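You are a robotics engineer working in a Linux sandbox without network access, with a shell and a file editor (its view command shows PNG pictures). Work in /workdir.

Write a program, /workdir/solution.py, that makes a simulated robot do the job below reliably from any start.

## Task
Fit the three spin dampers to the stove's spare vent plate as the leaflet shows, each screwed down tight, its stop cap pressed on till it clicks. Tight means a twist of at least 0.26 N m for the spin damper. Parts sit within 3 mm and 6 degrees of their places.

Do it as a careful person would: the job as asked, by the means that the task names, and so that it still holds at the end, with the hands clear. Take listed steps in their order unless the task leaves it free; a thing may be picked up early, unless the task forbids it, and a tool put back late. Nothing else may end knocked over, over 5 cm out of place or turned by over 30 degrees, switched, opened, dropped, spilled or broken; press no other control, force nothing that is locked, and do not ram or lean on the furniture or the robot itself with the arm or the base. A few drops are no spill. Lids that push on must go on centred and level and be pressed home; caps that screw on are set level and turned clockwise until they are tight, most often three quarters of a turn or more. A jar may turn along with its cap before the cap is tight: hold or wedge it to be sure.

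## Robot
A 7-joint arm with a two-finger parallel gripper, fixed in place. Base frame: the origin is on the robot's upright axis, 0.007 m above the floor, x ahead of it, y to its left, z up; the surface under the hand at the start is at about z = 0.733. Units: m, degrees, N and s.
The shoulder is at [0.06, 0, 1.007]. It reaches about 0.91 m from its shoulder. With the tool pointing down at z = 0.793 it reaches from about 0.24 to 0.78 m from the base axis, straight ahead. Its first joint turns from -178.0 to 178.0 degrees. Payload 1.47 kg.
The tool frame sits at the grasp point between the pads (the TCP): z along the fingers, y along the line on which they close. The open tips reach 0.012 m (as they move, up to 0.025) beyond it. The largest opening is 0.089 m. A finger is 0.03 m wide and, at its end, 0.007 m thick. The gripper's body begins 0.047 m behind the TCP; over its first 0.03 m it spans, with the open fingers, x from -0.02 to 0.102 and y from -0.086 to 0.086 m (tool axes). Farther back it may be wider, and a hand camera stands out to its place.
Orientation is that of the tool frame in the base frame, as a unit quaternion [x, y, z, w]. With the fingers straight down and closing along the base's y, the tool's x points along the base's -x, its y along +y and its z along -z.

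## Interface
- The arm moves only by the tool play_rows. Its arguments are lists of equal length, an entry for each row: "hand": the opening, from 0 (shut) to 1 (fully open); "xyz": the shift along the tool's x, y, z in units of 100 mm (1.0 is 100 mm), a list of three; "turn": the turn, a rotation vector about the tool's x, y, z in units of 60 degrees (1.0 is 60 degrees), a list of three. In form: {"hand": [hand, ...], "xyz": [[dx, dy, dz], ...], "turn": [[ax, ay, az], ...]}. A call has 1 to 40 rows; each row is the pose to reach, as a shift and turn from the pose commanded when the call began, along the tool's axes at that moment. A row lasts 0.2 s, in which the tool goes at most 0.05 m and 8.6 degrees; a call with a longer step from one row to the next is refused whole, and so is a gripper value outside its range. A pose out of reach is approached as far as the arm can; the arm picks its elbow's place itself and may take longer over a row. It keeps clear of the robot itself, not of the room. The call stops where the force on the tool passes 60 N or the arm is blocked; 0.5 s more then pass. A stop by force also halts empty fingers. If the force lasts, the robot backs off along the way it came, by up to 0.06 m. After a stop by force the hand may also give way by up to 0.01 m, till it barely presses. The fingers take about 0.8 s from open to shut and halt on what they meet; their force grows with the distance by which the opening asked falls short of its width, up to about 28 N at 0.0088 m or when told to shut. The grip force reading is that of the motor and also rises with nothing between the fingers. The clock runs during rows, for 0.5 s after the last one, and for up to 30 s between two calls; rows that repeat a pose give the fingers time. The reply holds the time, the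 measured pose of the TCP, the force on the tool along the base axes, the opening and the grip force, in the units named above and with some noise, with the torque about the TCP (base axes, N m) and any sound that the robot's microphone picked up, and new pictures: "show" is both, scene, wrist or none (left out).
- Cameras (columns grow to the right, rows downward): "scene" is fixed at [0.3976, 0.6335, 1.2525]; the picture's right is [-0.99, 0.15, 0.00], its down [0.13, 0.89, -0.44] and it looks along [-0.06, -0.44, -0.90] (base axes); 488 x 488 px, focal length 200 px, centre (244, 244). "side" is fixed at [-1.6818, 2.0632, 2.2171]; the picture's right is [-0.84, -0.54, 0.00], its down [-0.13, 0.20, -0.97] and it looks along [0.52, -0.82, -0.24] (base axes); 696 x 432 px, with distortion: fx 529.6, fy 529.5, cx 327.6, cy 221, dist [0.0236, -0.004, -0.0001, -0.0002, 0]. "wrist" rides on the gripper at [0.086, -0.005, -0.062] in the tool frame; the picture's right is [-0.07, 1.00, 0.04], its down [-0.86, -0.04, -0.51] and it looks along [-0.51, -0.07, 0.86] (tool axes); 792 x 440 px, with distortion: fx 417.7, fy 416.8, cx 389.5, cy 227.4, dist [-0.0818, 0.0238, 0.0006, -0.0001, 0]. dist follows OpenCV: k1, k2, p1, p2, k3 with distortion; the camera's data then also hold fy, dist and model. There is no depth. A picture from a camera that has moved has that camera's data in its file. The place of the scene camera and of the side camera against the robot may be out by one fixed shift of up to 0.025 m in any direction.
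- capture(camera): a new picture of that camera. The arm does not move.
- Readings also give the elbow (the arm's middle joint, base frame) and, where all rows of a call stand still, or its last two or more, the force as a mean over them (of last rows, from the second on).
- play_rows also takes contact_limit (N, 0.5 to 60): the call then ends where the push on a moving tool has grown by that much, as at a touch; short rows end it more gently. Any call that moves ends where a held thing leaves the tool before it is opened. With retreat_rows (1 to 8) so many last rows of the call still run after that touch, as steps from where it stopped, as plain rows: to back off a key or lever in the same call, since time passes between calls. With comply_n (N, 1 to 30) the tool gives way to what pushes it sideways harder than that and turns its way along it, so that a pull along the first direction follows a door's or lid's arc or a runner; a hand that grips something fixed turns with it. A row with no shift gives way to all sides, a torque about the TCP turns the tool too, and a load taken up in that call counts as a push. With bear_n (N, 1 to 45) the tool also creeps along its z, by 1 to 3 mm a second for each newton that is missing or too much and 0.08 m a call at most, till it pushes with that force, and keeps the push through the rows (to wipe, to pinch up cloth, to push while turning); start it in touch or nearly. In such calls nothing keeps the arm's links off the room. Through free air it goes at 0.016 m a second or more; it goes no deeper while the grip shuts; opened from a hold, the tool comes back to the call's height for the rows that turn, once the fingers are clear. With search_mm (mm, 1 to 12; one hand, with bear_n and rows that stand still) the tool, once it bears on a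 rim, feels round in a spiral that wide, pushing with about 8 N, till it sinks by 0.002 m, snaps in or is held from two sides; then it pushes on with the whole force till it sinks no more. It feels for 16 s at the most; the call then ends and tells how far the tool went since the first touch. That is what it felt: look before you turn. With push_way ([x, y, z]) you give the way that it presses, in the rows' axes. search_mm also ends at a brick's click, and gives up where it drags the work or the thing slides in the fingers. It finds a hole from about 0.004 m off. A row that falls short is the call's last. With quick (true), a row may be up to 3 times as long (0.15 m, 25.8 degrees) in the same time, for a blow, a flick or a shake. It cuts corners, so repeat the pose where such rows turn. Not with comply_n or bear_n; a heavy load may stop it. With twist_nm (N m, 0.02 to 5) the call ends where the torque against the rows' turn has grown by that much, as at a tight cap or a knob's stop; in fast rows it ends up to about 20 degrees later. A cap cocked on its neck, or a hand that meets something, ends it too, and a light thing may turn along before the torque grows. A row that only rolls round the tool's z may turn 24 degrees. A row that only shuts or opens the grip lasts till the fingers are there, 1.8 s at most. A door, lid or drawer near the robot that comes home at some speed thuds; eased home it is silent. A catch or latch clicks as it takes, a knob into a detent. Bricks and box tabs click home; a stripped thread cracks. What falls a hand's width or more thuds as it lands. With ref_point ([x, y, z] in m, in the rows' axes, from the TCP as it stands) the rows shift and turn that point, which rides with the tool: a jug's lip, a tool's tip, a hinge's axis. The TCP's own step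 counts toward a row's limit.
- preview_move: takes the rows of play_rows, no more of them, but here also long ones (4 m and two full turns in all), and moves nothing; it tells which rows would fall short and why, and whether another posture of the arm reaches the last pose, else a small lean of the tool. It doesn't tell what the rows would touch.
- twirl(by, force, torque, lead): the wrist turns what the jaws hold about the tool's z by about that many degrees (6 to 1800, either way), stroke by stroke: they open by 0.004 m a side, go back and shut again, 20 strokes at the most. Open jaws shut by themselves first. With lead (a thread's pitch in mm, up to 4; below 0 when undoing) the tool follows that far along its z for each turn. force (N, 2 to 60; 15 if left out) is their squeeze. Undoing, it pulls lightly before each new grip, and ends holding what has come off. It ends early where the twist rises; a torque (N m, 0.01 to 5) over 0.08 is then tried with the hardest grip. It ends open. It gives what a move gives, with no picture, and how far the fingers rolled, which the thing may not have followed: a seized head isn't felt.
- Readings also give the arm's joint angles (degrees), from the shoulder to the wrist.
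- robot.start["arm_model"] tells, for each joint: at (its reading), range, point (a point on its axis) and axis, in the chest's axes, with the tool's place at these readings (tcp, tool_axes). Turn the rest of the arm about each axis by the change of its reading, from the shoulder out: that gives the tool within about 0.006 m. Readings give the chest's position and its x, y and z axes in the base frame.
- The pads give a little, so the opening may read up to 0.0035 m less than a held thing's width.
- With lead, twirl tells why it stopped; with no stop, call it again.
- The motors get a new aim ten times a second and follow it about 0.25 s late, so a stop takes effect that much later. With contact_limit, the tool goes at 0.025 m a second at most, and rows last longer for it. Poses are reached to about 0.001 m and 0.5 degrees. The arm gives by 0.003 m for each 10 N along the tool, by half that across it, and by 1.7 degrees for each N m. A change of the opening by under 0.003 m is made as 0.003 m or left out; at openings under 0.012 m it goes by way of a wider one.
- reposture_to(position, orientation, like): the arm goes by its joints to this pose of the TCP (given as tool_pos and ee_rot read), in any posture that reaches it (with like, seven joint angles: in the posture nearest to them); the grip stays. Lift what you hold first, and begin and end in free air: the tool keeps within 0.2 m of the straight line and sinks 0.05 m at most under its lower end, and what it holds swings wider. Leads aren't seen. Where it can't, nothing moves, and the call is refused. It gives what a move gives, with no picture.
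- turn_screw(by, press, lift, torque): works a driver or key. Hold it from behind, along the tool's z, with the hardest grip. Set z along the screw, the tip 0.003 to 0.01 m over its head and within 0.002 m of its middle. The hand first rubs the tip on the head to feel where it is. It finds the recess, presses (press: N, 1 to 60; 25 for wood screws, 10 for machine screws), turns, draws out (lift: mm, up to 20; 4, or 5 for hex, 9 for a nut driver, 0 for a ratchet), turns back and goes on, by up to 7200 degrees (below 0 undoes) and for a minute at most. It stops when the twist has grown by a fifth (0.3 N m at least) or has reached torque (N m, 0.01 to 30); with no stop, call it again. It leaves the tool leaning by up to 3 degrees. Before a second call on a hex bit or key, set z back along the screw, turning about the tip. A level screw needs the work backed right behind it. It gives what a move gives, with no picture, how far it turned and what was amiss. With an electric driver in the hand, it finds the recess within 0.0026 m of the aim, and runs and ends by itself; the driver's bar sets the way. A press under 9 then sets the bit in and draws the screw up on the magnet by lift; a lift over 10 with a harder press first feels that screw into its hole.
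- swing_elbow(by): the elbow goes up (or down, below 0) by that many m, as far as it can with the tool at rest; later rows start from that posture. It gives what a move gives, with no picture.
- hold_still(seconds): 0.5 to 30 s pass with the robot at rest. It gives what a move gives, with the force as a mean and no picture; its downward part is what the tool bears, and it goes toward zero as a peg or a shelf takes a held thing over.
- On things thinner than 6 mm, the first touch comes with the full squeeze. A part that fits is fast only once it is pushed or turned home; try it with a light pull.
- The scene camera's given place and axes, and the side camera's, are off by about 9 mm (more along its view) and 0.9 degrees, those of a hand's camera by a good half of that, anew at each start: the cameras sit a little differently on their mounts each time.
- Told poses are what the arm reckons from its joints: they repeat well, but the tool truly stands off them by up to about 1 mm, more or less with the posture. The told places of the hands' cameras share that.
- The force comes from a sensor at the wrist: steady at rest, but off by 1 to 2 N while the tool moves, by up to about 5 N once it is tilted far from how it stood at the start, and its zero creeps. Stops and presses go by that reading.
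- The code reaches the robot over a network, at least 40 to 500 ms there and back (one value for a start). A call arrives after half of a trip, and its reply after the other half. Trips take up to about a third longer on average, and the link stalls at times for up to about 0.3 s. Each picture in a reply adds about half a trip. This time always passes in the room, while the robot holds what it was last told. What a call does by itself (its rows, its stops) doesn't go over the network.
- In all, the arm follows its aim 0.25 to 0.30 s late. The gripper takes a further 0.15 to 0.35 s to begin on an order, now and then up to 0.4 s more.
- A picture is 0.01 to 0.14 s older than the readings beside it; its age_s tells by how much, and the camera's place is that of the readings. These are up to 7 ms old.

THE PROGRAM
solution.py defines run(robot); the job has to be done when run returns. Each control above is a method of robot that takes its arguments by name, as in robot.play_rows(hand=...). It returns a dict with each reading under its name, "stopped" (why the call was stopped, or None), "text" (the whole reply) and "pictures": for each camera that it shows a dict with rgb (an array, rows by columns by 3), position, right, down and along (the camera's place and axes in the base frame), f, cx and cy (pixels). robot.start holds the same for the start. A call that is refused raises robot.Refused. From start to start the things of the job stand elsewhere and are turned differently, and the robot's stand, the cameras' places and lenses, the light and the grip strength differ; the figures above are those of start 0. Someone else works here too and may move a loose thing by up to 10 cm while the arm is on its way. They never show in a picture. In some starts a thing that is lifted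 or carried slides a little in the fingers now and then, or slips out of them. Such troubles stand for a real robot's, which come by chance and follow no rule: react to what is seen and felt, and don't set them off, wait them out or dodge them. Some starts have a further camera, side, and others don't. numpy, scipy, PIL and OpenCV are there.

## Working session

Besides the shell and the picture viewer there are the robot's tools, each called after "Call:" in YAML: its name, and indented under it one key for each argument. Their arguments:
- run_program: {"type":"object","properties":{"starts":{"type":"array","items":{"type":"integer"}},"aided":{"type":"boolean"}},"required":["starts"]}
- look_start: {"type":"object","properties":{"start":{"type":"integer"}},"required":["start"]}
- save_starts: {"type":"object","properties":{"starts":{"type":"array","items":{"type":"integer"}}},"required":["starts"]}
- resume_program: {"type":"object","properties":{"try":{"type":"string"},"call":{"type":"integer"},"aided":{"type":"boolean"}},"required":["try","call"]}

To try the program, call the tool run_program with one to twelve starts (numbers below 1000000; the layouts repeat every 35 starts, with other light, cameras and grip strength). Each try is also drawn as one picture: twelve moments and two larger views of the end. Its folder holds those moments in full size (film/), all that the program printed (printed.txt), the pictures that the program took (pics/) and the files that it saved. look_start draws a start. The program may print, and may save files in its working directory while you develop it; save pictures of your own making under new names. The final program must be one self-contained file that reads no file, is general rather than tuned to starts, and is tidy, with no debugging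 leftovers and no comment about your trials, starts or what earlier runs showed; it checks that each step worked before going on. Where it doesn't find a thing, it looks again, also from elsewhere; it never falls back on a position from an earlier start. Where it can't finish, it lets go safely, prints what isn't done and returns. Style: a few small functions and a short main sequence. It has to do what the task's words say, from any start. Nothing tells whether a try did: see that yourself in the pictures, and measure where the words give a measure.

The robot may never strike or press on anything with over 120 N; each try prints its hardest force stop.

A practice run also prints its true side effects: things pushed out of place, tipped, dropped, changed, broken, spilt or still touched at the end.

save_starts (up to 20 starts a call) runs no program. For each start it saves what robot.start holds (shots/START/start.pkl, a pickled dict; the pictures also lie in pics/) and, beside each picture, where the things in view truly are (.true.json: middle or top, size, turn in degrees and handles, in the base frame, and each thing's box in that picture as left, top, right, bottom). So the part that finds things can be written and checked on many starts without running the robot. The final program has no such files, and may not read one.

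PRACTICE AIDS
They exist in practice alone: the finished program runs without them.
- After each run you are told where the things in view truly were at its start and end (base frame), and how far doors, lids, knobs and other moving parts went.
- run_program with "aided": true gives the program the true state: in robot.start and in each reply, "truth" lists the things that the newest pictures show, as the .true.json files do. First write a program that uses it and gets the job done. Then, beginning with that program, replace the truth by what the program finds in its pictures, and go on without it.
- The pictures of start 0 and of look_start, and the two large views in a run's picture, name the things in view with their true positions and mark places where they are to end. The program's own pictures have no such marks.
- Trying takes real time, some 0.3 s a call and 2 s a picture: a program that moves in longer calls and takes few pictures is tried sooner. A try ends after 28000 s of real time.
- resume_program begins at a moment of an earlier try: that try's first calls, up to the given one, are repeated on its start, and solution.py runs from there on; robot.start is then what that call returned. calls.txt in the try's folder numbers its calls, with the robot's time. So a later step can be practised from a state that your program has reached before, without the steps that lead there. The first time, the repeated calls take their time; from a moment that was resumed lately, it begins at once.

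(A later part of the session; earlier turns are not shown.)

```bash
cd /workdir && cat src/g_act.py src/x_debug.py
```

```text
# ---------------------------------------------------------------- taking and setting down

def measure(bench, rough):
    """Looks closely at a loose part and at its neighbours; gives the part as it truly lies."""
    views = bench.close_views(rough.middle)
    part = locate(rough.kind, bench.scale, rough.middle, views, 12 + rough.kind.radius / 3)
    if part.agreement < 0.57:
        raise Setback(f"a {rough.kind.name} is not where it seemed to be")
    bench.loose.remove(rough)
    for i, other in enumerate(bench.loose):
        if norm(other.middle - part.middle) < 45 + other.kind.radius + part.kind.radius:
            closer = locate(other.kind, bench.scale, other.middle, views, 10, 5)
            bench.loose[i] = closer if closer.agreement > 0.57 else other
    bench.loose.append(part)
    return part


def pick(bench, grip):
    arm, part = bench.arm, grip.part
    arm.go(opening=grip.opening)
    view = arm.look(grip.tool @ shift(z=-APPROACH))
    slide = refine(part.kind.outline, lambda numbers: shift(*numbers) @ part.pose, [2, 2], [view], (6, 3, 2))
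    if norm(slide) > 2.5 or agreement(part.kind.outline, shift(*slide) @ part.pose, [view]) < 0.4:
        raise Setback(f"the {part.kind.name} has been moved")
    arm.move(grip.tool @ shift(z=-18), step=5, contact_limit=6)
    arm.move(grip.tool, step=2, contact_limit=6)
    arm.go(opening=0)
    if abs(arm.width - part.kind.width * bench.scale) > 1.5:
        arm.go(opening=grip.opening)
        raise Setback(f"the fingers did not get the {part.kind.name}")
    bench.grip = grip
    arm.move(arm.over(arm.pose, arm.pose[2, 3] + 35), step=6)


def let_go(bench):
    """Opens the fingers a little and draws them back."""
    arm, bench.grip = bench.arm, None
    arm.go(opening=arm.width + 9)
    arm.move(arm.pose @ shift(z=-30), step=6)


def set_down(bench):
    """Puts the part in the hand on a free spot of the board, and notes where it should now lie."""
    arm, grip = bench.arm, bench.grip
    rest = choose_rest(bench, grip)
    rest = grip.tool if rest is None else rest
    arm.travel(shift(z=20) @ rest)
    arm.go(rest, step=1.5, contact_limit=4)
    bench.loose.insert(0, Part(grip.part.kind, arm.pose @ grip.held, 1))
    let_go(bench)


def fetch(bench, rough):
    """Ends with the part held upright from above; one that cannot be taken so is first laid better."""
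    for _ in range(5):
        part = measure(bench, rough)
        pick(bench, choose_grip(bench, part))
        bench.loose.remove(part)
        if bench.grip.lean == 0:
            return
        set_down(bench)
        rough = bench.loose[0]
    raise Setback(f"the {rough.kind.name} will not stand upright")


# ---------------------------------------------------------------- fitting

def over_stud(bench, stud, held):
    """The tool's pose when the held part's foot is on the stud's top, with the camera to the side."""
    top = moved(bench.plate, STUDS[stud] + [0, 0, STUD_HEIGHT])
    tool = pointing(top, 75 if moved(inv(bench.board), top)[0] < 0 else -75)
    return tool @ shift(*-origin(held))


def thread_on(bench, stud):
    """Slides the part in the hand down a stud as far as it goes freely, and lets go of it."""
    arm, kind = bench.arm, bench.grip.part.kind
    entry = over_stud(bench, stud, bench.grip.held)
    view = arm.look(shift(z=15) @ entry)
    view.hide(moved(arm.measured @ bench.grip.held, circle(kind.radius + 4, kind.height / 3)[:, 0]))
    slide = bench.follow_plate([view])
    if slide is None or slide > 3:
        raise Setback("the plate has been moved")
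    way = (STUD_HEIGHT - FREE_SEAT.get(kind, kind.seat)) * bench.scale
    for _ in range(3):
        for depth, step in ((min(22, way - 4), 1.5), (way - 6, 4), (way - 0.5, 1.5)):
            left = arm.pose[2, 3] - entry[2, 3] + depth
            if left > 1 and not arm.go(shift(z=-left) @ arm.pose, step=step, contact_limit=4):
                break
        if entry[2, 3] - arm.measured[2, 3] > way - min(7, way / 2):
            return let_go(bench)
        arm.go(rest=3, bear_n=6, search_mm=4)
    raise Setback(f"the {kind.name} does not go onto the stud")


def seen_on(bench, kind, stud):
    """The part of this kind that sits on the stud, at its place or on its way there; else None."""
    seat = bench.seat(kind, stud)
    views = bench.close_views(moved(seat, [0, 0, kind.height / 2]))
    bench.follow_plate(views)
    lifts = np.arange(0, FREE_SEAT.get(kind, kind.seat) - kind.seat + 1, 2)
    guesses = [bench.seat(kind, stud) @ shift(z=lift) @ turn(z=spin) for lift in lifts for spin in kind.spins]
    part = max((settle(kind, guess, views) for guess in guesses), key=lambda part: part.agreement)
    off = moved(inv(bench.seat(kind, stud)), part.middle) - [0, 0, kind.height / 2]
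    sits = part.agreement > 0.45 and norm(off[:2]) < 2 and -2.5 < off[2] < lifts[-1] + 4 and tilt(part.pose) < 8
    return part if sits else None


def twist(arm, readings=3):
    return np.mean([arm.call(arm.robot.hold_still, seconds=0.5)["ft_torque"][2] for _ in range(readings)])


def tighten(arm, slack):
    """Turns on in small steps, and tells whether the twist came up to tight."""
    for step in range(40):
        felt = twist(arm) - slack
        if felt > TIGHT:
            return True
        if step > 12 and felt < 0.07:
            return False
        arm.go(arm.pose @ turn(z=0.7 if felt > 0.22 else 1.5))
    return False


def screw_down(bench, damper, stud):
    """Turns the damper clockwise by its wings, stroke by stroke, till it is tight on the collar."""
    arm, width = bench.arm, DAMPER.width * bench.scale
    sink = LEAD * bench.scale / 360
    height, home = damper.pose[2, 3], bench.seat(DAMPER, stud)[2, 3]
    axis = origin(bench.seat(DAMPER, stud))[:2]
    over_foot = 22 * bench.scale + tip_depth(width)

    def hand(roll, foot):
        return pointing(np.r_[axis, foot + over_foot], roll)

    roll = (heading(hand(0, 0)[:3, 0]) - heading(damper.pose[:3, 0]) + 160) % 90 - 160
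    arm.go(opening=width + 14)
    arm.travel(hand(roll, height + 25))
    arm.move(hand(roll, height), step=3, contact_limit=6)
    snug = False
    for _ in range(24):
        slack = twist(arm, 6) if snug else 0
        arm.go(opening=0)
        if abs(arm.width - width) > 2:
            raise Setback("the fingers did not get the damper's wings")
        if snug and tighten(arm, slack):
            return let_go(bench)
        snug = False
        while not snug and roll_of(arm.pose) < 150:
            target = min(roll_of(arm.pose) + 110, 160)
            snug = not arm.go(hand(target, height - (target - roll) * sink - 1),
                              swing=3 if height - home < 2 else 5, twist_nm=0.1)
        reached = roll_of(arm.measured)
        height = max(height - (reached - roll) * sink, home)
        roll = (reached + 160) % 90 - 160
        arm.go(opening=width + 14)
        for back in ((reached + roll) / 2, roll):
            arm.move(hand(back, height), swing=8)
    raise Setback("the damper does not come tight")


def press_cap(bench, stud):
    """Presses the cap with the shut finger tips, harder and harder, till it clicks."""
    arm = bench.arm
    top = moved(bench.seat(CAP, stud), [0, 0, CAP.height])
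    arm.go(opening=0)
    arm.travel(pointing(top) @ shift(z=-tip_depth(0) - 12))
    arm.go(shift(z=-14) @ arm.pose, step=1, contact_limit=3)
    for force in (8, 12, 16, 21, 26, 32, 38, 45):
        if "snap" in arm.reply["text"]:
            break
        arm.go(rest=8, bear_n=force, comply_n=2)
    clicked = "snap" in arm.reply["text"]
    arm.move(shift(z=35) @ arm.pose, step=5)
    arm.go(opening=WIDEST)
    if not clicked:
        raise Setback("the stop cap did not click")


def recover(bench):
    """After a setback: puts down what the hand holds and leaves it open in free air."""
    arm = bench.arm
    try:
        if bench.grip and abs(arm.width - bench.grip.part.kind.width * bench.scale) < 2:
            arm.rise()
            set_down(bench)
    except Setback:
        pass
    bench.grip = None
    arm.go(opening=max(arm.width + 9, 28))
    arm.go(arm.over(arm.pose, arm.free_height))
    arm.go(opening=WIDEST)


def fit(bench, kind, stud):
    """Brings a part of this kind onto the stud, fastens it if it needs that, and sees that it sits."""
    threaded = False
    for attempt in range(ATTEMPTS):
        try:
            if attempt:
                bench.survey(*((0, 0), (60, -40), (-60, 40))[(attempt - 1) % 3])
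            part = seen_on(bench, kind, stud) if threaded else None
            if part is None:
                stock = sorted((part for part in bench.loose if part.kind is kind), key=lambda part: tilt(part.pose) > 30)
                if not stock:
                    raise Setback(f"no loose {kind.name} is to be seen")
                fetch(bench, stock[attempt % len(stock)])
                threaded = True
                thread_on(bench, stud)
                part = seen_on(bench, kind, stud)
            if part is None:
                raise Setback(f"the {kind.name} does not sit on its stud")
            if kind is DAMPER:
                screw_down(bench, part, stud)
                seen_on(bench, kind, stud)
            if kind is CAP:
                press_cap(bench, stud)
                seen_on(bench, kind, stud)
            return bench.fitted.append((kind, stud))
        except Setback as setback:
            reason = str(setback)
            recover(bench)
    raise Unfinished(reason)


def run(robot):
    arm = Arm(robot)
    try:
        bench = Bench(arm)
        for kind, stud in product((SCREEN, COLLAR, DAMPER, CAP), range(len(STUDS))):
            fit(bench, kind, stud)
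        arm.rise(arm.free_height + 80)
    except (Setback, Unfinished) as reason:
        print("Not finished:", reason)


# ================================================================ DEBUG TAIL
import pickle, traceback, sys
np.set_printoptions(suppress=True, precision=1, linewidth=250)
_LOG = open('log.txt', 'w'); _PICS = []; _S = dict(depth=0, t=0, n=0, truth=[], setbacks=[])
def _log(*a): print('%4d %4d' % (_S['n'], _S['t']) + ' ' * _S['depth'], *a, file=_LOG, flush=True)
def _d(x):
    if isinstance(x, Part):
        t = [t for t in _S['truth'] if t['name'] == x.kind.name and norm(np.multiply(t['centre'], 1000) - x.middle) < 15]
        return '%s@%s t%.0f q%.2f' % (x.kind.name.split()[1], x.middle, tilt(x.pose), x.agreement) + (' err%s tt%d' % (x.middle - np.multiply(t[0]['centre'], 1000), t[0]['tilt']) if t else '')
    if isinstance(x, Grip): return 'grip lean%d slant%.0f roll%.0f held%s open%.0f' % (x.lean, tilt(x.tool @ turn(x=180)), roll_of(x.tool), origin(x.held), x.opening)
    if isinstance(x, Kind): return x.name
    if isinstance(x, (float, np.floating)): return '%.3f' % x
    if isinstance(x, (int, bool, str, type(None))): return str(x)
    return ''
def _wrap(owner, name, enter=True, callers=None):
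    space = owner if isinstance(owner, dict) else None
    f = space[name] if space else getattr(owner, name)
    def g(*a, **k):
        if callers and sys._getframe(1).f_code.co_name not in callers: return f(*a, **k)
        if enter: _log('>' + name, *[_d(x) for x in a])
        _S['depth'] += 1
        try: r = f(*a, **k)
        except Setback as e:
            if not hasattr(e, 'seen'): e.seen = 1; _log('!!SETBACK', name, e); _S['setbacks'].append(str(e)[:34])
            raise
        finally: _S['depth'] -= 1
        if r is not None or name in ('seen_on', 'follow_plate'): _log('<' + name, _d(r) or (r if isinstance(r, np.ndarray) and r.ndim == 1 else ''))
        if name == 'find_parts':
            _S['bench'] = a[0]
            _log('  plate', origin(a[0].plate), 's %.3f' % a[0].scale, 'mount', origin(View.mount), [(t['centre'], t['yaw']) for t in _S['truth'] if t['name'] == 'vent plate'])
            for p in a[0].loose: _log('  .', _d(p))
        return r
    if space: space[name] = g
    else: setattr(owner, name, g)
for _n in 'fit measure pick set_down thread_on seen_on screw_down tighten press_cap recover'.split():
    if _n in globals(): _wrap(globals(), _n)
for _n in 'choose_grip twist in_hand'.split():
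    if _n in globals(): _wrap(globals(), _n, False)
_wrap(globals(), 'agreement', False, ('pick', 'follow_plate', '__init__', 'find_plate', 'in_hand'))
_wrap(globals(), 'refine', False, ('pick', 'follow_plate', 'in_hand'))
_wrap(globals(), 'locate', False, ('measure',))
for _n in ('survey', 'find_parts', 'follow_plate'): _wrap(Bench, _n, _n == 'survey')
def max(*a, **k):
    import builtins
    r = builtins.max(*a, **k)
    if isinstance(r, Part) and sys._getframe(1).f_code.co_name == 'seen_on': _log('best', _d(r))
    return r
class _Robot:
    def __init__(s, r): s.r = r; s.start = r.start; s.Refused = r.Refused; s.last = r.start
    def __getattr__(s, name):
        def g(**k):
            r = getattr(s.r, name)(**k); _S['n'] += 1; _S['t'] = r.get('time_s', _S['t'])
            if name == 'capture':
                _S['truth'] = r.get('truth', []); pic = {a: b for a, b in r['pictures']['wrist'].items() if a != 'rgb'}
                pic['rgb'] = cv2.imencode('.jpg', r['pictures']['wrist']['rgb'], [cv2.IMWRITE_JPEG_QUALITY, 97, cv2.IMWRITE_JPEG_SAMPLING_FACTOR, cv2.IMWRITE_JPEG_SAMPLING_FACTOR_444])[1]
                b = _S.get('bench'); gr = getattr(b, 'grip', None)
                _PICS.append(dict(n=_S['n'], tag=[f.name for f in traceback.extract_stack()[-12:] if f.name not in ('g', 'look', '<listcomp>')][-3:], pic=pic, width=s.last['width'] * 1000, truth=_S['truth'],
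                    tool=frame(1000 * np.array(s.last['tool_pos']), Rotation.from_quat(s.last['ee_rot'])), plate=b and b.plate, held=gr and (gr.part.kind.name, gr.held)))
                return r
            s.last = r; opt = {a: b for a, b in k.items() if a not in ('hand', 'xyz', 'turn', 'position', 'orientation', 'like', 'seconds')}
            extra = [l[:200] for l in r['text'].split('\n') if not l.startswith(('time', 'tool_pos', 'ee_rot', 'wrist_f', 'ft_t', 'width', 'gripper_f', 'joint', 'elbow', 'chest', 'truth', 'mean f', 'picture'))]
            if name != 'hold_still':
                _log('~', name[:4], opt or '', 1000 * np.array(r['tool_pos']), 'j7 %.0f' % r['joint angles'][6], 'F', np.array(r['wrist_force']), 'Tz', r['ft_torque'][2], 'w %.1f' % (r['width'] * 1000), *extra)
            return r
        return g
_run = run
def run(robot):
    try: _run(_Robot(robot))
    except Exception: _log(traceback.format_exc()); print('CRASH', traceback.format_exc()[-250:])
    b = _S.get('bench'); print('fitted', b and len(b.fitted), _S['setbacks'][:6])
    pickle.dump(dict(log=_PICS, mount=View.mount, start={k: v for k, v in robot.start.items() if k != 'pictures'},
                     bench=b and {k: v for k, v in vars(b).items() if k in ('plate', 'scale', 'board', 'board_half', 'table_edge', 'grey')}), open('data.pkl', 'wb'))
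```

```bash
cd /workdir && ls runs | tail -8; cat runs/015_start2/log.txt | cut -c1-200; echo; head -150 runs/015_start26/log.txt | cut -c1-230
```

```text
014_start17
014_start22
014_start26
014_start33
014_start5
014_start7
015_start2
015_start26
   2    3 ~ repo  [ 411.2  265.6 1149.9] j7 -1 F [-0.4  0.   0.1] Tz -0.03 w 88.7
   3    3 <agreement 0.884
   4    6 ~ repo  [ 233.   592.  1052.2] j7 55 F [-0.3  0.1  0.2] Tz -0.02 w 88.7
   6    7 ~ repo  [ 288.7  446.5 1052.4] j7 39 F [0.2 0.  0.3] Tz 0.01 w 88.7
   8    9 ~ repo  [ 426.   374.7 1052.2] j7 8 F [-0.2  0.   0.2] Tz -0.02 w 88.7
  10   12 ~ repo  [ 479.9  231.7 1052.2] j7 -23 F [-0.3  0.1  0.3] Tz -0.02 w 88.7
  12   13 ~ repo  [ 618.1  159.6 1052. ] j7 -43 F [-0.5  0.   0.3] Tz -0.03 w 88.7
  14   16 ~ repo  [463.4 507.6 961.6] j7 -109 F [ 0.1 -0.2 -0.1] Tz 0.0 w 88.7
  15   18 ~ play  [463.3 507.3 940.3] j7 -109 F [ 0.   0.  -0.1] Tz 0.0 w 88.7
  17   21 ~ repo  [463.8 507.  940.7] j7 -0 F [-0.2 -0.1 -0.3] Tz 0.0 w 88.7
  19   24 ~ repo  [463.9 507.2 941.3] j7 110 F [ 0.1  0.  -0.3] Tz 0.0 w 88.7
  21   25 ~ play  [463.5 507.  955.2] j7 110 F [-0.1  0.  -0.3] Tz -0.01 w 88.7
  22   27 ~ repo  [437.2 484.  955.6] j7 91 F [-0.2  0.1  0. ] Tz -0.01 w 88.7
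  23   28 ~ play  [437.2 483.4 925.7] j7 92 F [-0.3  0.2  0.1] Tz -0.03 w 88.7
  25   31 ~ repo  [437.1 484.2 925.9] j7 1 F [-0.3 -0.3  0.2] Tz -0.02 w 88.7
  26   31 <agreement 0.148

   2    4 ~ repo  [ 479.7 -132.4 1150.1] j7 0 F [-0.2 -0.2  0.3] Tz 0.03 w 88.9
   3    4 <agreement 0.938
   4    6 ~ repo  [ 535.7  215.6 1050.4] j7 47 F [-0.5 -0.5 -0.3] Tz 0.06 w 88.9
   6    8 ~ repo  [ 467.6   74.8 1051.5] j7 21 F [0.  0.1 0.5] Tz -0.02 w 88.9
   8   10 ~ repo  [ 508.3  -75.2 1051.4] j7 -15 F [-0.2 -0.1  0.2] Tz 0.0 w 88.9
  10   12 ~ repo  [ 439.6 -213.5 1051.7] j7 -50 F [-0.2 -0.1  0.2] Tz 0.0 w 88.9
  12   14 ~ repo  [ 480.4 -363.3 1051.3] j7 -67 F [-0.7  0.   0.4] Tz 0.0 w 88.9
  14   18 ~ repo  [598.3 -72.1 959.4] j7 -110 F [-0.5 -0.1  0.2] Tz 0.0 w 88.9
  15   20 ~ play  [598.5 -72.1 925.1] j7 -110 F [-0.4 -0.1  0.1] Tz -0.01 w 88.9
  17   23 ~ repo  [598.6 -72.1 924.7] j7 -0 F [-0.1  0.2 -0.1] Tz 0.0 w 88.9
  19   27 ~ repo  [598.5 -71.6 924.9] j7 110 F [-0.3  0.   0.2] Tz 0.0 w 88.9
  21   28 ~ play  [598.3 -71.7 952.3] j7 110 F [-0.4 -0.2 -0.3] Tz 0.01 w 88.9
  22   30 ~ repo  [563.6 -68.5 952.9] j7 90 F [-0.6 -0.2  0.1] Tz 0.01 w 88.9
  23   31 ~ play  [563.8 -68.9 910. ] j7 90 F [-0.5  0.   0.2] Tz 0.01 w 88.9
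  25   34 ~ repo  [563.1 -69.  909.5] j7 8 F [-0.6  0.1  0. ] Tz -0.01 w 88.9
  26   34 <agreement 0.901
  27   36 ~ play  [562.5 -68.6 963.9] j7 10 F [-0.4  0.3  0.2] Tz 0.0 w 88.9
  28   39 ~ repo  [ 536.6  213.5 1051.3] j7 46 F [-0.4 -0.1 -0.2] Tz 0.01 w 88.9
  30   41 ~ repo  [ 467.2   76.3 1051.2] j7 22 F [-0.4 -0.3  0.4] Tz 0.03 w 88.9
  32   44 ~ repo  [ 508.5  -73.7 1051.2] j7 -16 F [-0.6 -0.1  0.1] Tz 0.0 w 88.9
  34   46 ~ repo  [ 439.8 -212.3 1051.3] j7 -50 F [-0.4 -0.3  0.1] Tz 0.01 w 88.9
  36   48 ~ repo  [ 480.6 -363.  1051. ] j7 -66 F [-0.3  0.   0.2] Tz 0.01 w 88.9
  37   48   plate [623.8 -77.5 769.8] s 1.079 mount [ 3.1  5.5 10.2] [([0.624, -0.077, 0.788], -95.0)]
  37   48   . screen@[ 514.9 -399.5  747.4] t0 q0.87 err[-1.1 -0.5 -0.6] tt0
  37   48   . screen@[ 617.8 -313.6  747.8] t0 q0.89 err[-1.2 -0.6 -0.2] tt0
  37   48   . screen@[ 627.6 -408.1  747.2] t0 q0.89 err[-0.4 -0.1 -0.8] tt0
  37   48   . damper@[668.7 164.8 758.6] t1 q0.67 err[-0.3 -0.2 -1.4] tt0
  37   48   . damper@[623.  280.9 758.8] t1 q0.68 err[-0.  -0.1 -1.2] tt0
  37   48   . damper@[515.4 103.1 759. ] t1 q0.70 err[-0.6  0.1 -1. ] tt0
  37   48   . collar@[556.1 225.  747.1] t2 q0.93
  37   48   . collar@[ 483.3 -112.3  747.1] t1 q0.91 err[-0.7 -0.3  0.1] tt0
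  37   48   . collar@[490.4 -63.3 747.2] t1 q0.91 err[-0.6 -0.3  0.2] tt0
  37   48   . cap@[ 438.6 -194.3  739.6] t0 q0.83 err[-0.4 -0.3  0.6] tt0
  37   48   . cap@[518.9 -30.1 750.9] t1 q0.80 err[-0.1 -0.1 -0.1] tt0
  37   48   . cap@[524.2   4.6 751. ] t0 q0.80 err[ 0.2 -0.4 -0. ] tt0
  37   48 >fit  spark screen 0
  37   48  >measure  screen@[ 514.9 -399.5  747.4] t0 q0.87 err[-1.1 -0.5 -0.6] tt0
  38   61   ~ repo  [ 515.  -399.8  935.3] j7 -1 F [-0.1 -0.2  0.2] Tz 0.0 w 88.9
  39   63   ~ play  [ 514.9 -399.5  872.5] j7 -1 F [-0.1  0.   0.3] Tz 0.0 w 88.9
  41   66   ~ repo  [ 514.8 -400.   873. ] j7 -75 F [-0.3  0.1  0. ] Tz 0.0 w 88.9
  43   68   ~ repo  [ 514.8 -399.6  873. ] j7 -150 F [-0.2  0.2  0. ] Tz 0.0 w 88.9
  44   68   <locate screen@[ 515.1 -399.4  747.8] t1 q0.86 err[-0.9 -0.4 -0.2] tt0
  44   68   <locate screen@[ 627.7 -408.1  747.4] t0 q0.86 err[-0.3 -0.1 -0.6] tt0
  44   68  <measure screen@[ 515.1 -399.4  747.8] t1 q0.86 err[-0.9 -0.4 -0.2] tt0
  44   68  <choose_grip grip lean0 slant1 roll3 held[ 0.   0.  29.3] open33
  44   68  >pick  grip lean0 slant1 roll3 held[ 0.   0.  29.3] open33
  45   72   ~ play  [ 514.7 -399.7  873. ] j7 -150 F [-0.1  0.   0.1] Tz 0.0 w 33.1
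  46   73   ~ play  [ 514.4 -399.6  912. ] j7 -150 F [-0.1 -0.1  0.1] Tz 0.01 w 33.1
  47   77   ~ repo  [ 515.3 -399.8  911.8] j7 2 F [0.2 0.  0.3] Tz 0.0 w 33.1
  48   79   ~ play  [ 515.7 -400.   811.1] j7 3 F [0.3 0.4 0. ] Tz 0.0 w 33.1
  49   79   <refine [-0.1  0. ]
  49   79   <agreement 0.878
  50   81   ~ play {'contact_limit': 6} [ 514.8 -399.7  789.5] j7 3 F [-0.1  0.3  0.2] Tz -0.01 w 33.1
  51   84   ~ play {'contact_limit': 6} [ 514.9 -399.6  771.7] j7 2 F [-0.1  0.1  0.3] Tz 0.0 w 33.1
  52   85   ~ play  [ 515.  -399.8  771.5] j7 2 F [-0.2 -0.1  0.2] Tz 0.0 w 18.7
  53   87   ~ play  [ 515.  -399.7  806.6] j7 2 F [-0.2 -0.2 -0.4] Tz 0.0 w 17.9
  53   87  >thread_on  0
  54   89   ~ play  [ 514.7 -399.2  911.5] j7 2 F [-0.1  0.1 -0.8] Tz 0.0 w 17.9
  55   91   ~ repo  [634.4  35.  912.3] j7 75 F [-0.1  0.  -0.4] Tz 0.0 w 17.9
  56   92   ~ play  [634.3  35.3 879. ] j7 75 F [-0.2  0.  -0.7] Tz 0.0 w 17.9
  57   92    <refine [-0.3  1.1  0.7]
  57   92    <agreement 0.513
  57   92   <follow_plate 2.514
  58   99   ~ play {'contact_limit': 4} [634.2  35.2 841.9] j7 75 F [ 0.   0.3 -0.1] Tz -0.01 w 17.9
  59  101   ~ play {'contact_limit': 4} [634.3  35.1 805.3] j7 75 F [-0.1  0.1 -0.1] Tz 0.0 w 17.9
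  60  103   ~ play {'contact_limit': 4} [634.2  35.  799.6] j7 75 F [-0.2  0.  -0.1] Tz 0.0 w 17.9
  61  104   ~ play  [634.2  35.  799.8] j7 75 F [-0.2 -0.1  0.4] Tz 0.01 w 27.3
  62  106   ~ play  [634.3  35.4 830.2] j7 75 F [-0.3 -0.1  0.3] Tz 0.0 w 27.3
  62  106  >seen_on  spark screen 0
  63  108   ~ play  [633.6  35.6 911.3] j7 75 F [-0.1 -0.1  0. ] Tz 0.0 w 27.3
  64  112   ~ repo  [634.4  34.8 912.4] j7 -109 F [-0.1 -0.2  0.5] Tz 0.0 w 27.3
  65  113   ~ play  [634.3  34.9 901.1] j7 -109 F [-0.1 -0.1  0.3] Tz 0.0 w 27.3
  67  117   ~ repo  [634.4  35.5 900.6] j7 0 F [ 0.1 -0.1  0.3] Tz 0.0 w 27.3
  69  120   ~ repo  [634.1  35.4 900.9] j7 109 F [-0.3 -0.1  0.4] Tz 0.0 w 27.3
  70  120    <refine [-0.  -0.2 -0. ]
  70  120    <agreement 0.781
  70  120   <follow_plate 0.230
  70  120   best screen@[633.8  34.7 776.7] t1 q0.67 err[-0.2 -0.3  0.7] tt0
  70  120  <seen_on screen@[633.8  34.7 776.7] t1 q0.67 err[-0.2 -0.3  0.7] tt0
  70  120 >fit  spark screen 1
  70  120  >measure  screen@[ 617.8 -313.6  747.8] t0 q0.89
  71  122   ~ play  [634.   35.5 912.1] j7 109 F [-0.3 -0.2  0.4] Tz 0.0 w 27.3
  72  127   ~ repo  [ 618.  -314.2  912.5] j7 -110 F [-0.1 -0.3  0.3] Tz 0.0 w 27.3
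  73  128   ~ play  [ 617.1 -313.3  872.2] j7 -110 F [-0.1 -0.2  0.3] Tz 0.01 w 27.3
  75  132   ~ repo  [ 617.7 -313.2  872.6] j7 -0 F [0.1 0.  0.2] Tz 0.0 w 27.3
  77  135   ~ repo  [ 617.6 -313.4  873.1] j7 109 F [-0.2 -0.2  0.3] Tz 0.0 w 27.3
  78  135   <locate screen@[ 617.8 -313.7  748.1] t1 q0.85 err[-1.2 -0.7  0.1] tt0
  78  135   <locate screen@[ 627.4 -407.7  748.1] t0 q0.82 err[-0.6  0.3  0.1] tt0
  78  135  <measure screen@[ 617.8 -313.7  748.1] t1 q0.85 err[-1.2 -0.7  0.1] tt0
  78  135  <choose_grip grip lean0 slant1 roll33 held[ 0.   0.  29.3] open33
  78  135  >pick  grip lean0 slant1 roll33 held[ 0.   0.  29.3] open33
  79  138   ~ play  [ 617.5 -313.5  873.1] j7 108 F [-0.1 -0.2  0.3] Tz 0.0 w 33.1
  80  140   ~ play  [ 617.5 -313.1  911.7] j7 109 F [ 0.1 -0.3  0. ] Tz 0.0 w 33.1
  81  142   ~ repo  [ 617.8 -314.5  912.1] j7 33 F [ 0.3 -0.3  0.4] Tz 0.0 w 33.1
  82  144   ~ play  [ 618.4 -314.1  811.4] j7 32 F [-0.4  0.   0.3] Tz 0.0 w 33.1
  83  144   <refine [ 0.2 -0.3]
  83  144   <agreement 0.869
  84  146   ~ play {'contact_limit': 6} [ 617.6 -314.3  789.2] j7 32 F [-0.2 -0.1  0.4] Tz 0.0 w 33.1
  85  149   ~ play {'contact_limit': 6} [ 618.1 -314.   771.4] j7 32 F [ 0.  -0.1  0.5] Tz 0.0 w 33.1
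  86  150   ~ play  [ 618.  -314.   771.3] j7 32 F [ 0.  -0.3  0.6] Tz 0.0 w 17.9
  87  152   ~ play  [ 618.  -313.9  771.3] j7 32 F [ 0.  -0.4  0.5] Tz 0.0 w 33.1
  87  152   !!SETBACK pick the fingers did not get the spark screen
  87  152  >recover 
  88  153   ~ play  [ 618.  -313.9  771.3] j7 32 F [ 0.2 -0.2  0.5] Tz -0.01 w 42.5
  89  155   ~ play  [ 617.5 -313.8  911.3] j7 32 F [-0.4  0.3 -0.6] Tz -0.01 w 42.5
  90  157   ~ play  [ 617.9 -314.   912.1] j7 32 F [ 0.  -0.1  0.3] Tz -0.01 w 88.9
  90  157  >survey  0 0
  91  157   ~ play  [ 617.9 -313.9  934.6] j7 32 F [-0.1  0.3 -0.1] Tz 0.0 w 88.9
  92  160   ~ repo  [ 532.   211.7 1042.1] j7 48 F [-0.1  0.1  0.4] Tz -0.01 w 88.9
  94  163   ~ repo  [ 462.9   73.3 1042.1] j7 22 F [-0.2 -0.3  0.6] Tz 0.04 w 88.9
  96  165   ~ repo  [ 504.7  -76.1 1043.1] j7 -16 F [-0.3 -0.2  0.6] Tz 0.01 w 88.9
  98  167   ~ repo  [ 436.  -215.5 1042.8] j7 -53 F [ 0.  -0.3  0.5] Tz 0.02 w 88.9
 100  170   ~ repo  [ 477.4 -364.5 1042.8] j7 -68 F [-0.1 -0.2  0.7] Tz 0.02 w 88.9
 101  170    <refine [0.1 0.1 0.1]
 101  170    <agreement 0.862
 101  170   <follow_plate 0.218
 101  170     plate [623.8 -77.5 769.8] s 1.079 mount [ 3.1  5.5 10.2] [([0.624, -0.077, 0.788], -95.0)]
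 101  170     . screen@[ 617.3 -313.7  748.1] t1 q0.88 err[-0.7 -0.7  0.1] tt0
 101  170     . screen@[ 627.4 -407.9  747.7] t1 q0.87 err[-0.6  0.1 -0.3] tt0
 101  170     . damper@[668.9 164.8 758. ] t1 q0.67 err[-0.1 -0.2 -2. ] tt0
 101  170     . damper@[623.  281.4 757.6] t1 q0.66 err[ 0.   0.4 -2.4] tt0
 101  170     . damper@[515.4 103.  758.8] t1 q0.69 err[-0.6  0.  -1.2] tt0
 101  170     . collar@[556.1 224.9 746.6] t1 q0.93
 101  170     . collar@[490.3 -63.4 747.2] t1 q0.92 err[-0.7 -0.4  0.2] tt0
 101  170     . collar@[ 483.1 -112.4  747.2] t2 q0.90 err[-0.9 -0.4  0.2] tt0
 101  170     . cap@[ 438.6 -194.3  740.3] t1 q0.83 err[-0.4 -0.3  1.3] tt0
 101  170     . cap@[524.2   4.6 751. ] t0 q0.79 err[ 0.2 -0.4 -0. ] tt0
 101  170     . cap@[518.7 -30.2 746.7] t178 q0.70 err[-0.3 -0.2 -4.3] tt0
 101  170  >measure  screen@[ 627.4 -407.9  747.7] t1 q0.87 err[-0.6  0.1 -0.3] tt0
 102  183   ~ repo  [ 626.8 -408.4  935.6] j7 -1 F [0.1 0.1 0.6] Tz -0.01 w 88.9
 103  185   ~ play  [ 627.  -408.1  872.6] j7 -0 F [ 0.1 -0.1  0.4] Tz 0.0 w 88.9
 105  187   ~ repo  [ 627.4 -408.6  872.8] j7 -75 F [ 0.1 -0.2  0.5] Tz 0.01 w 88.9
 107  190   ~ repo  [ 627.3 -408.1  872.5] j7 -149 F [-0.2  0.1  0.4] Tz 0.0 w 88.9
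 108  190   <locate screen@[ 627.5 -407.8  747.9] t1 q0.88 err[-0.5  0.2 -0.1] tt0
 108  190   <locate screen@[ 617.6 -313.8  748. ] t1 q0.93 err[-0.4 -0.8 -0. ] tt0
 108  190  <measure screen@[ 627.5 -407.8  747.9] t1 q0.88 err[-0.5  0.2 -0.1] tt0
 108  190  <choose_grip grip lean0 slant1 roll5 held[-0.   0.  29.3] open33
 108  190  >pick  grip lean0 slant1 roll5 held[-0.   0.  29.3] open33
 109  193   ~ play  [ 627.3 -408.1  872.5] j7 -149 F [-0.1  0.   0.2] Tz 0.0 w 33.1
 110  195   ~ play  [ 627.4 -407.5  911.9] j7 -149 F [-0.2  0.1  0.5] Tz 0.01 w 33.1
 111  199   ~ repo  [ 628.3 -408.1  911.3] j7 5 F [-0.1 -0.1  0.5] Tz 0.0 w 33.1
 112  200   ~ play  [ 627.7 -408.   811.2] j7 5 F [ 0.  -0.3  0.6] Tz 0.0 w 33.1
 113  200   <refine [-0.  0.]
 113  200   <agreement 0.855
 114  203   ~ play {'contact_limit': 6} [ 628.1 -408.4  789.5] j7 5 F [-0.2  0.1  0.7] Tz -0.01 w 33.1
 115  205   ~ play {'contact_limit': 6} [ 627.9 -408.2  771.6] j7 5 F [ 0.2 -0.1  0.5] Tz 0.0 w 33.1
 116  207   ~ play  [ 627.9 -408.2  771.8] j7 5 F [0.1 0.  0.6] Tz 0.0 w 19.1
 117  209   ~ play  [ 627.6 -408.1  806.7] j7 5 F [-0.2 -0.2 -0.4] Tz 0.0 w 19.1
 117  209  >thread_on  1
 118  211   ~ play  [ 627.5 -407.8  912. ] j7 5 F [ 0.  -0.2 -0.3] Tz 0.0 w 19.1
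```

```bash
cd /workdir && grep -B3 "did not get" runs/015_start26/log.txt | grep -v '^--' | cut -c1-130 | head -24; echo; grep -A5 ">pick" runs/015_start26/log.txt >/dev/null; awk '/>pick/{f=1} f&&/~ play/{print} />thread_on|SETBACK/{f=0; print "---"}' runs/015_start26/log.txt | grep -o "w [0-9.]*\|---" | tr '\n' ' '; echo; grep -B3 "follow_plate" runs/015_start26/log.txt | grep -v "^--" | grep -v '~' | awk '{printf "%s ", $0; if (/follow/) print ""}' | tr -s ' ' | cut -c1-150; grep "best" runs/015_start26/log.txt | cut -c1-150
```

```text
  85  149   ~ play {'contact_limit': 6} [ 618.1 -314.   771.4] j7 32 F [ 0.  -0.1  0.5] Tz 0.0 w 33.1
  86  150   ~ play  [ 618.  -314.   771.3] j7 32 F [ 0.  -0.3  0.6] Tz 0.0 w 17.9
  87  152   ~ play  [ 618.  -313.9  771.3] j7 32 F [ 0.  -0.4  0.5] Tz 0.0 w 33.1
  87  152   !!SETBACK pick the fingers did not get the spark screen
 149  267   ~ play {'contact_limit': 6} [ 618.1 -314.2  771.5] j7 37 F [ 0.  -0.2  0.5] Tz 0.01 w 33.5
 150  269   ~ play  [ 618.  -314.   771.8] j7 37 F [ 0.  -0.1  0.5] Tz 0.0 w 17.9
 151  270   ~ play  [ 618.  -314.1  771.8] j7 37 F [ 0.  -0.1  0.4] Tz 0.0 w 33.1
 151  270   !!SETBACK pick the fingers did not get the spark screen
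 179  324   ~ play {'contact_limit': 6} [ 617.8 -314.   771.6] j7 32 F [-0.2 -0.5  0.2] Tz 0.01 w 33.1
 180  326   ~ play  [ 617.9 -314.   771.9] j7 31 F [-0.3 -0.3  0.1] Tz 0.01 w 17.9
 181  327   ~ play  [ 617.9 -314.   771.9] j7 31 F [-0.4 -0.4  0.2] Tz 0.01 w 33.1
 181  327   !!SETBACK pick the fingers did not get the spark screen
 243  441   ~ play {'contact_limit': 6} [556.7 224.5 769.2] j7 -7 F [-0.4 -0.5  0.4] Tz 0.02 w 32.0
 244  442   ~ play  [556.5 224.4 769.2] j7 -7 F [-0.5 -0.5  0.6] Tz 0.01 w 16.8
 245  444   ~ play  [556.5 224.4 769.2] j7 -7 F [-0.3 -0.6  0.4] Tz 0.01 w 32.4
 245  444   !!SETBACK pick the fingers did not get the brass collar
 305  561   ~ play {'contact_limit': 6} [556.3 224.8 769.3] j7 -6 F [-0.6 -0.3  0.2] Tz 0.0 w 32.0
 306  562   ~ play  [556.3 224.8 769.3] j7 -6 F [-0.6 -0.2  0.4] Tz 0.0 w 16.8
 307  564   ~ play  [556.3 224.8 769.3] j7 -6 F [-0.6 -0.3  0.2] Tz 0.0 w 32.4
 307  564   !!SETBACK pick the fingers did not get the brass collar

w 33.1 w 33.1 w 33.1 w 33.1 w 33.1 w 18.7 w 17.9 --- w 33.1 w 33.1 w 33.1 w 33.1 w 33.1 w 17.9 w 33.1 --- w 33.1 w 33.1 w 33.1 w 33.1 w 33.1 w 19.1 w 19.1 --- w 33.5 w 33.5 w 33.5 w 33.5 w 33.5 w 17.9 w 33.1 --- w 33.5 w 33.1 w 33.1 w 33.1 w 33.1 w 17.9 w 33.1 --- w 33.5 w 33.5 w 33.5 w 33.5 w 33.5 w 18.7 w 18.7 --- w 32.0 w 32.0 w 32.0 w 32.0 w 32.0 w 16.8 w 32.4 --- w 32.0 w 32.0 w 32.0 w 32.0 w 32.0 w 17.9 w 17.9 --- w 32.0 w 32.0 w 32.0 w 32.0 w 32.0 w 16.8 w 32.4 --- w 32.0 w 32.0 w 32.0 w 32.0 w 32.0 w 17.2 w 17.2 --- w 32.4 w 32.4 w 32.4 w 32.4 w 32.4 w 17.9 w 17.9 --- w 72.5 w 72.5 w 72.5 w 72.5 w 72.5 w 58.5 w 58.5 --- --- w 72.2 w 72.2 w 72.2 w 72.2 w 72.2 w 58.5 w 58.5 --- --- w 72.2 w 72.2 w 72.2 w 72.2 w 72.2 w 58.5 w 58.5 --- --- w 72.2 w 72.2 w 72.2 w 72.2 w 72.2 w 58.5 w 58.5 --- ---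 w 72.2 w 72.2 w 72.2 w 72.2 w 72.2 w 58.5 w 58.5 --- --- w 72.2 w 72.2 w 72.2 w 72.2 w 72.2 w 58.5 w 58.5 --- --- w 72.2 w 72.2 w 72.2 w 72.2 w 72.2 w 58.5 w 58.5 --- --- w 72.2 w 72.2 w 72.2 w 72.2 w 72.2 w 58.5 w 58.5 --- --- 
 57 92 <refine [-0.3 1.1 0.7] 57 92 <agreement 0.513 57 92 <follow_plate 2.514 
 70 120 <refine [-0. -0.2 -0. ] 70 120 <agreement 0.781 70 120 <follow_plate 0.230 
 101 170 <refine [0.1 0.1 0.1] 101 170 <agreement 0.862 101 170 <follow_plate 0.218 
 121 214 <refine [ 0.2 -0.1 0.2] 121 214 <agreement 0.628 121 214 <follow_plate 0.597 
 134 240 <refine [ 0.1 0.4 -0.1] 134 240 <agreement 0.793 134 240 <follow_plate 0.514 
 165 289 <refine [-0. -0.4 0.1] 165 289 <agreement 0.860 165 289 <follow_plate 0.662 
 195 345 <refine [0.1 0.1 0. ] 195 345 <agreement 0.850 195 345 <follow_plate 0.174 
 215 389 <refine [-0.1 0.3 0.1] 215 389 <agreement 0.750 215 389 <follow_plate 0.487 
 228 414 <refine [-0.2 0.3 -0.1] 228 414 <agreement 0.748 228 414 <follow_plate 0.585 
 259 461 <refine [ 0.1 -0.2 0.1] 259 461 <agreement 0.850 259 461 <follow_plate 0.476 
 279 508 <refine [-0.1 -0.7 -0.1] 279 508 <agreement 0.684 279 508 <follow_plate 1.071 
 291 535 <refine [ 0. -0.5 -0. ] 291 535 <agreement 0.846 291 535 <follow_plate 0.553 
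 321 581 <refine [0.2 0.5 0.1] 321 581 <agreement 0.870 321 581 <follow_plate 0.704 
 341 626 <refine [ 0.2 -0.3 0.1] 341 626 <agreement 0.784 341 626 <follow_plate 0.606 
 353 649 <refine [-0.1 0.2 -0.1] 353 649 <agreement 0.817 353 649 <follow_plate 0.390 
 373 686 <refine [0.2 0.1 0. ] 373 686 <agreement 0.788 373 686 <follow_plate 0.195 
 385 709 <refine [-0.2 -0.2 -0.1] 385 709 <agreement 0.817 385 709 <follow_plate 0.417 
 405 750 <refine [-0.4 0.4 0.3] 405 750 <agreement 0.388 405 750 <follow_plate None 
 425 781 <refine [-0. -0.3 -0. ] 425 781 <agreement 0.847 425 781 <follow_plate 0.379 
 432 800 <refine [-0.3 -0.3 -0.1] 432 800 <agreement 0.825 432 800 <follow_plate 0.571 
 452 837 <refine [-0.2 0.1 0. ] 452 837 <agreement 0.389 452 837 <follow_plate None 
 472 866 <refine [ 0.4 -0. 0.1] 472 866 <agreement 0.868 472 866 <follow_plate 0.479 
 479 887 <refine [ 0.1 -0. 0. ] 479 887 <agreement 0.819 479 887 <follow_plate 0.189 
 499 926 <refine [0.1 0.5 0.3] 499 926 <agreement 0.393 499 926 <follow_plate None 
 519 955 <refine [0.3 0.1 0. ] 519 955 <agreement 0.867 519 955 <follow_plate 0.407 
 526 975 <refine [ 0.1 -0.1 -0. ] 526 975 <agreement 0.832 526 975 <follow_plate 0.218 
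 546 1014 <refine [-0.1 -0.1 -0. ] 546 1014 <agreement 0.411 546 1014 <follow_plate None 
 566 1042 <refine [0.3 0. 0.1] 566 1042 <agreement 0.848 566 1042 <follow_plate 0.401 
 573 1063 <refine [ 0.1 -0.1 0. ] 573 1063 <agreement 0.818 573 1063 <follow_plate 0.165 
 593 1100 <refine [-0.2 0.4 0.2] 593 1100 <agreement 0.385 593 1100 <follow_plate None 
 613 1128 <refine [0.4 0. 0.1] 613 1128 <agreement 0.887 613 1128 <follow_plate 0.440 
 620 1148 <refine [ 0.1 -0. -0. ] 620 1148 <agreement 0.813 620 1148 <follow_plate 0.106 
 640 1190 <refine [-0.1 0.3 0.1] 640 1190 <agreement 0.399 640 1190 <follow_plate None 
 660 1219 <refine [0.3 0.1 0.1] 660 1219 <agreement 0.879 660 1219 <follow_plate 0.391 
 667 1238 <refine [ 0.2 -0. 0. ] 667 1238 <agreement 0.825 667 1238 <follow_plate 0.184 
 687 1277 <refine [-0.2 -0. -0. ] 687 1277 <agreement 0.389 687 1277 <follow_plate None 
 707 1305 <refine [0.2 0.1 0.1] 707 1305 <agreement 0.843 707 1305 <follow_plate 0.391 
 714 1325 <refine [ 0.2 -0.1 0. ] 714 1325 <agreement 0.807 714 1325 <follow_plate 0.246 
 734 1361 <refine [-0.2 0.7 0.4] 734 1361 <agreement 0.380 734 1361 <follow_plate None 
  70  120   best screen@[633.8  34.7 776.7] t1 q0.67 err[-0.2 -0.3  0.7] tt0
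 134  240   best screen@[ 613.3 -190.6  776.5] t0 q0.68 err[-0.7 -0.6  0.5] tt0
 228  414   best screen@[624.  -77.5 776.6] t1 q0.62 err[-0.  -0.5  0.6] tt0
 291  535   best collar@[634.6  34.9 787.1] t1 q0.66 err[-0.4 -0.1  0.1] tt0
 353  649   best collar@[ 613.9 -190.2  786.9] t0 q0.68 err[-0.1 -0.2 -0.1] tt0
 385  709   best collar@[624.2 -77.7 787. ] t1 q0.69 err[-0.8 -0.7 -0. ] tt0
 432  800   best damper@[634.5  35.4 794.3] t1 q0.44
 479  887   best damper@[634.3  35.6 793.8] t1 q0.43
 526  975   best damper@[634.4  35.5 794.4] t1 q0.43
 573 1063   best damper@[634.5  35.3 794.5] t1 q0.43
 620 1148   best damper@[634.6  35.4 794.3] t1 q0.43
 667 1238   best damper@[634.5  35.4 794.7] t1 q0.43
 714 1325   best damper@[634.4  35.3 794.6] t1 q0.44
```

```bash
cd /workdir && cat lab.py; cat t_bench.py; cat t_grip.py
```

```text
import pickle,time,glob,os
exec(''.join(open(f).read() for f in sorted(glob.glob('src/[a-w]_*.py'))))
np.set_printoptions(suppress=True,precision=1,linewidth=200)
SETS=sorted(glob.glob('runs/01[34]_start*'),key=lambda p:int(p.split('start')[1]))
KIND={k.name:k for k in (SCREEN,COLLAR,DAMPER,CAP)}
def load(p): return pickle.load(open(p+'/data.pkl','rb'))
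def view(l): return View({**l['pic'],'rgb':cv2.imdecode(l['pic']['rgb'],1)},l['tool'],l['width'])
def save(im,n='a.png'): cv2.imwrite('pics/'+n,np.ascontiguousarray(np.clip(im,0,255).astype(np.uint8)[...,::-1]))
def tile(ims,n):
    ims=list(ims)
    while len(ims)%n: ims.append(ims[0]*0)
    return np.vstack([np.hstack(ims[i:i+n]) for i in range(0,len(ims),n)])
def crop(v,point,mm,marks=None,size=200,text=''):
    c=v.project(point); k=size/(mm*v.lens['f']/norm(origin(v.pose)-point))
    im=cv2.warpAffine((255*(v.image/255)**.7).astype(np.uint8),np.c_[np.eye(2)*k,size/2-c*k],(size,size),flags=cv2.INTER_CUBIC)
    if marks is not None:
        for u in (v.project(marks[:,0])-c)*k+size/2: cv2.circle(im,tuple(map(int,np.round(u*4))),4,(255,0,0),-1,cv2.LINE_AA,2)
    cv2.putText(im,text,(2,12),0,.4,(255,255,0),1); return im
def S(s): return np.diag([s,s,s,1])
def thing(T,n): return [t for t in T if t['name']==n]
def cal(p):
    plate,s,View.mount=pickle.load(open(p+'/cal.pkl','rb')); return plate,s
exec(open('lab.py').read())
def bench_for(p,D):
    plate,s=cal(p); b=Bench.__new__(Bench); b.plate=plate@S(s); b.scale=s; b.loose=[]; b.fitted=[]
    class R: start={**D['start'],'pictures':{'wrist':{**D['log'][0]['pic'],'rgb':np.zeros((440,792,3))}}}
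    b.arm=Arm(R); V=[view(l) for l in D['log'][6:9]]
    b.board,b.board_half=find_board(facing_away(rigid(b.plate@shift(z=-26)))@shift(y=-50),V)
    b.table_edge=find_table_edge(b.board,b.board_half,V); b.grey=yellowness(origin(b.plate),40,V); b.arm.free_height=b.board[2,3]+170
    return b,V
if __name__=='__main__':
  for p in SETS:
    D=load(p); t0=time.time(); b,V=bench_for(p,D); b.find_parts(V)
    true=[Part(KIND[n],P,q) for _,n,P,q in pickle.load(open(p+'/parts.pkl','rb'))]
    err=[min([norm((t.middle-f.middle)[:2]) for f in b.loose if f.kind is t.kind]+[999]) for t in true]
    print(p[-2:],'edge',round(moved(inv(b.board),origin(b.table_edge))[1]+b.board_half[1]),len(b.loose),[(t.kind.name,round(e)) for t,e in zip(true,err) if e>4],[(f.kind.name,moved(inv(b.plate),f.middle),round(f.agreement,2)) for f in b.loose if min(norm((t.middle-f.middle)[:2]) for t in true)>8],round(time.time()-t0))
__name__='x'
exec(open('t_bench.py').read())
for p in SETS:
    D=load(p); b,V=bench_for(p,D)
    b.loose=[Part(KIND[n],P,q) for _,n,P,q in pickle.load(open(p+'/parts.pkl','rb'))]; o=[]
    for kind in (SCREEN,COLLAR,DAMPER,CAP):
        for part in [t for t in b.loose if t.kind is kind]:
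            t0=time.time()
            try:
                g=choose_grip(b,part); h=moved(g.held,[0,0,kind.hold]); dt=time.time()-t0
                if g.lean or abs(h[0])>1 or dt>2: o.append('%s t%d lean%d slant%d x%.0f d%.1f room%d %.0fs'%(kind.name[-6:],tilt(part.pose),g.lean,tilt(g.tool@turn(x=180)),h[0],tip_depth(kind.width*b.scale)-h[2],g.opening-kind.width*b.scale+.1,dt))
            except Setback: o.append('NONE %s t%d %.0fs'%(kind.name,tilt(part.pose),time.time()-t0))
        b.loose=[t for t in b.loose if t.kind is not kind]; b.fitted+=[(kind,i) for i in range(3)]
    print(p[-2:],' | '.join(o))
```

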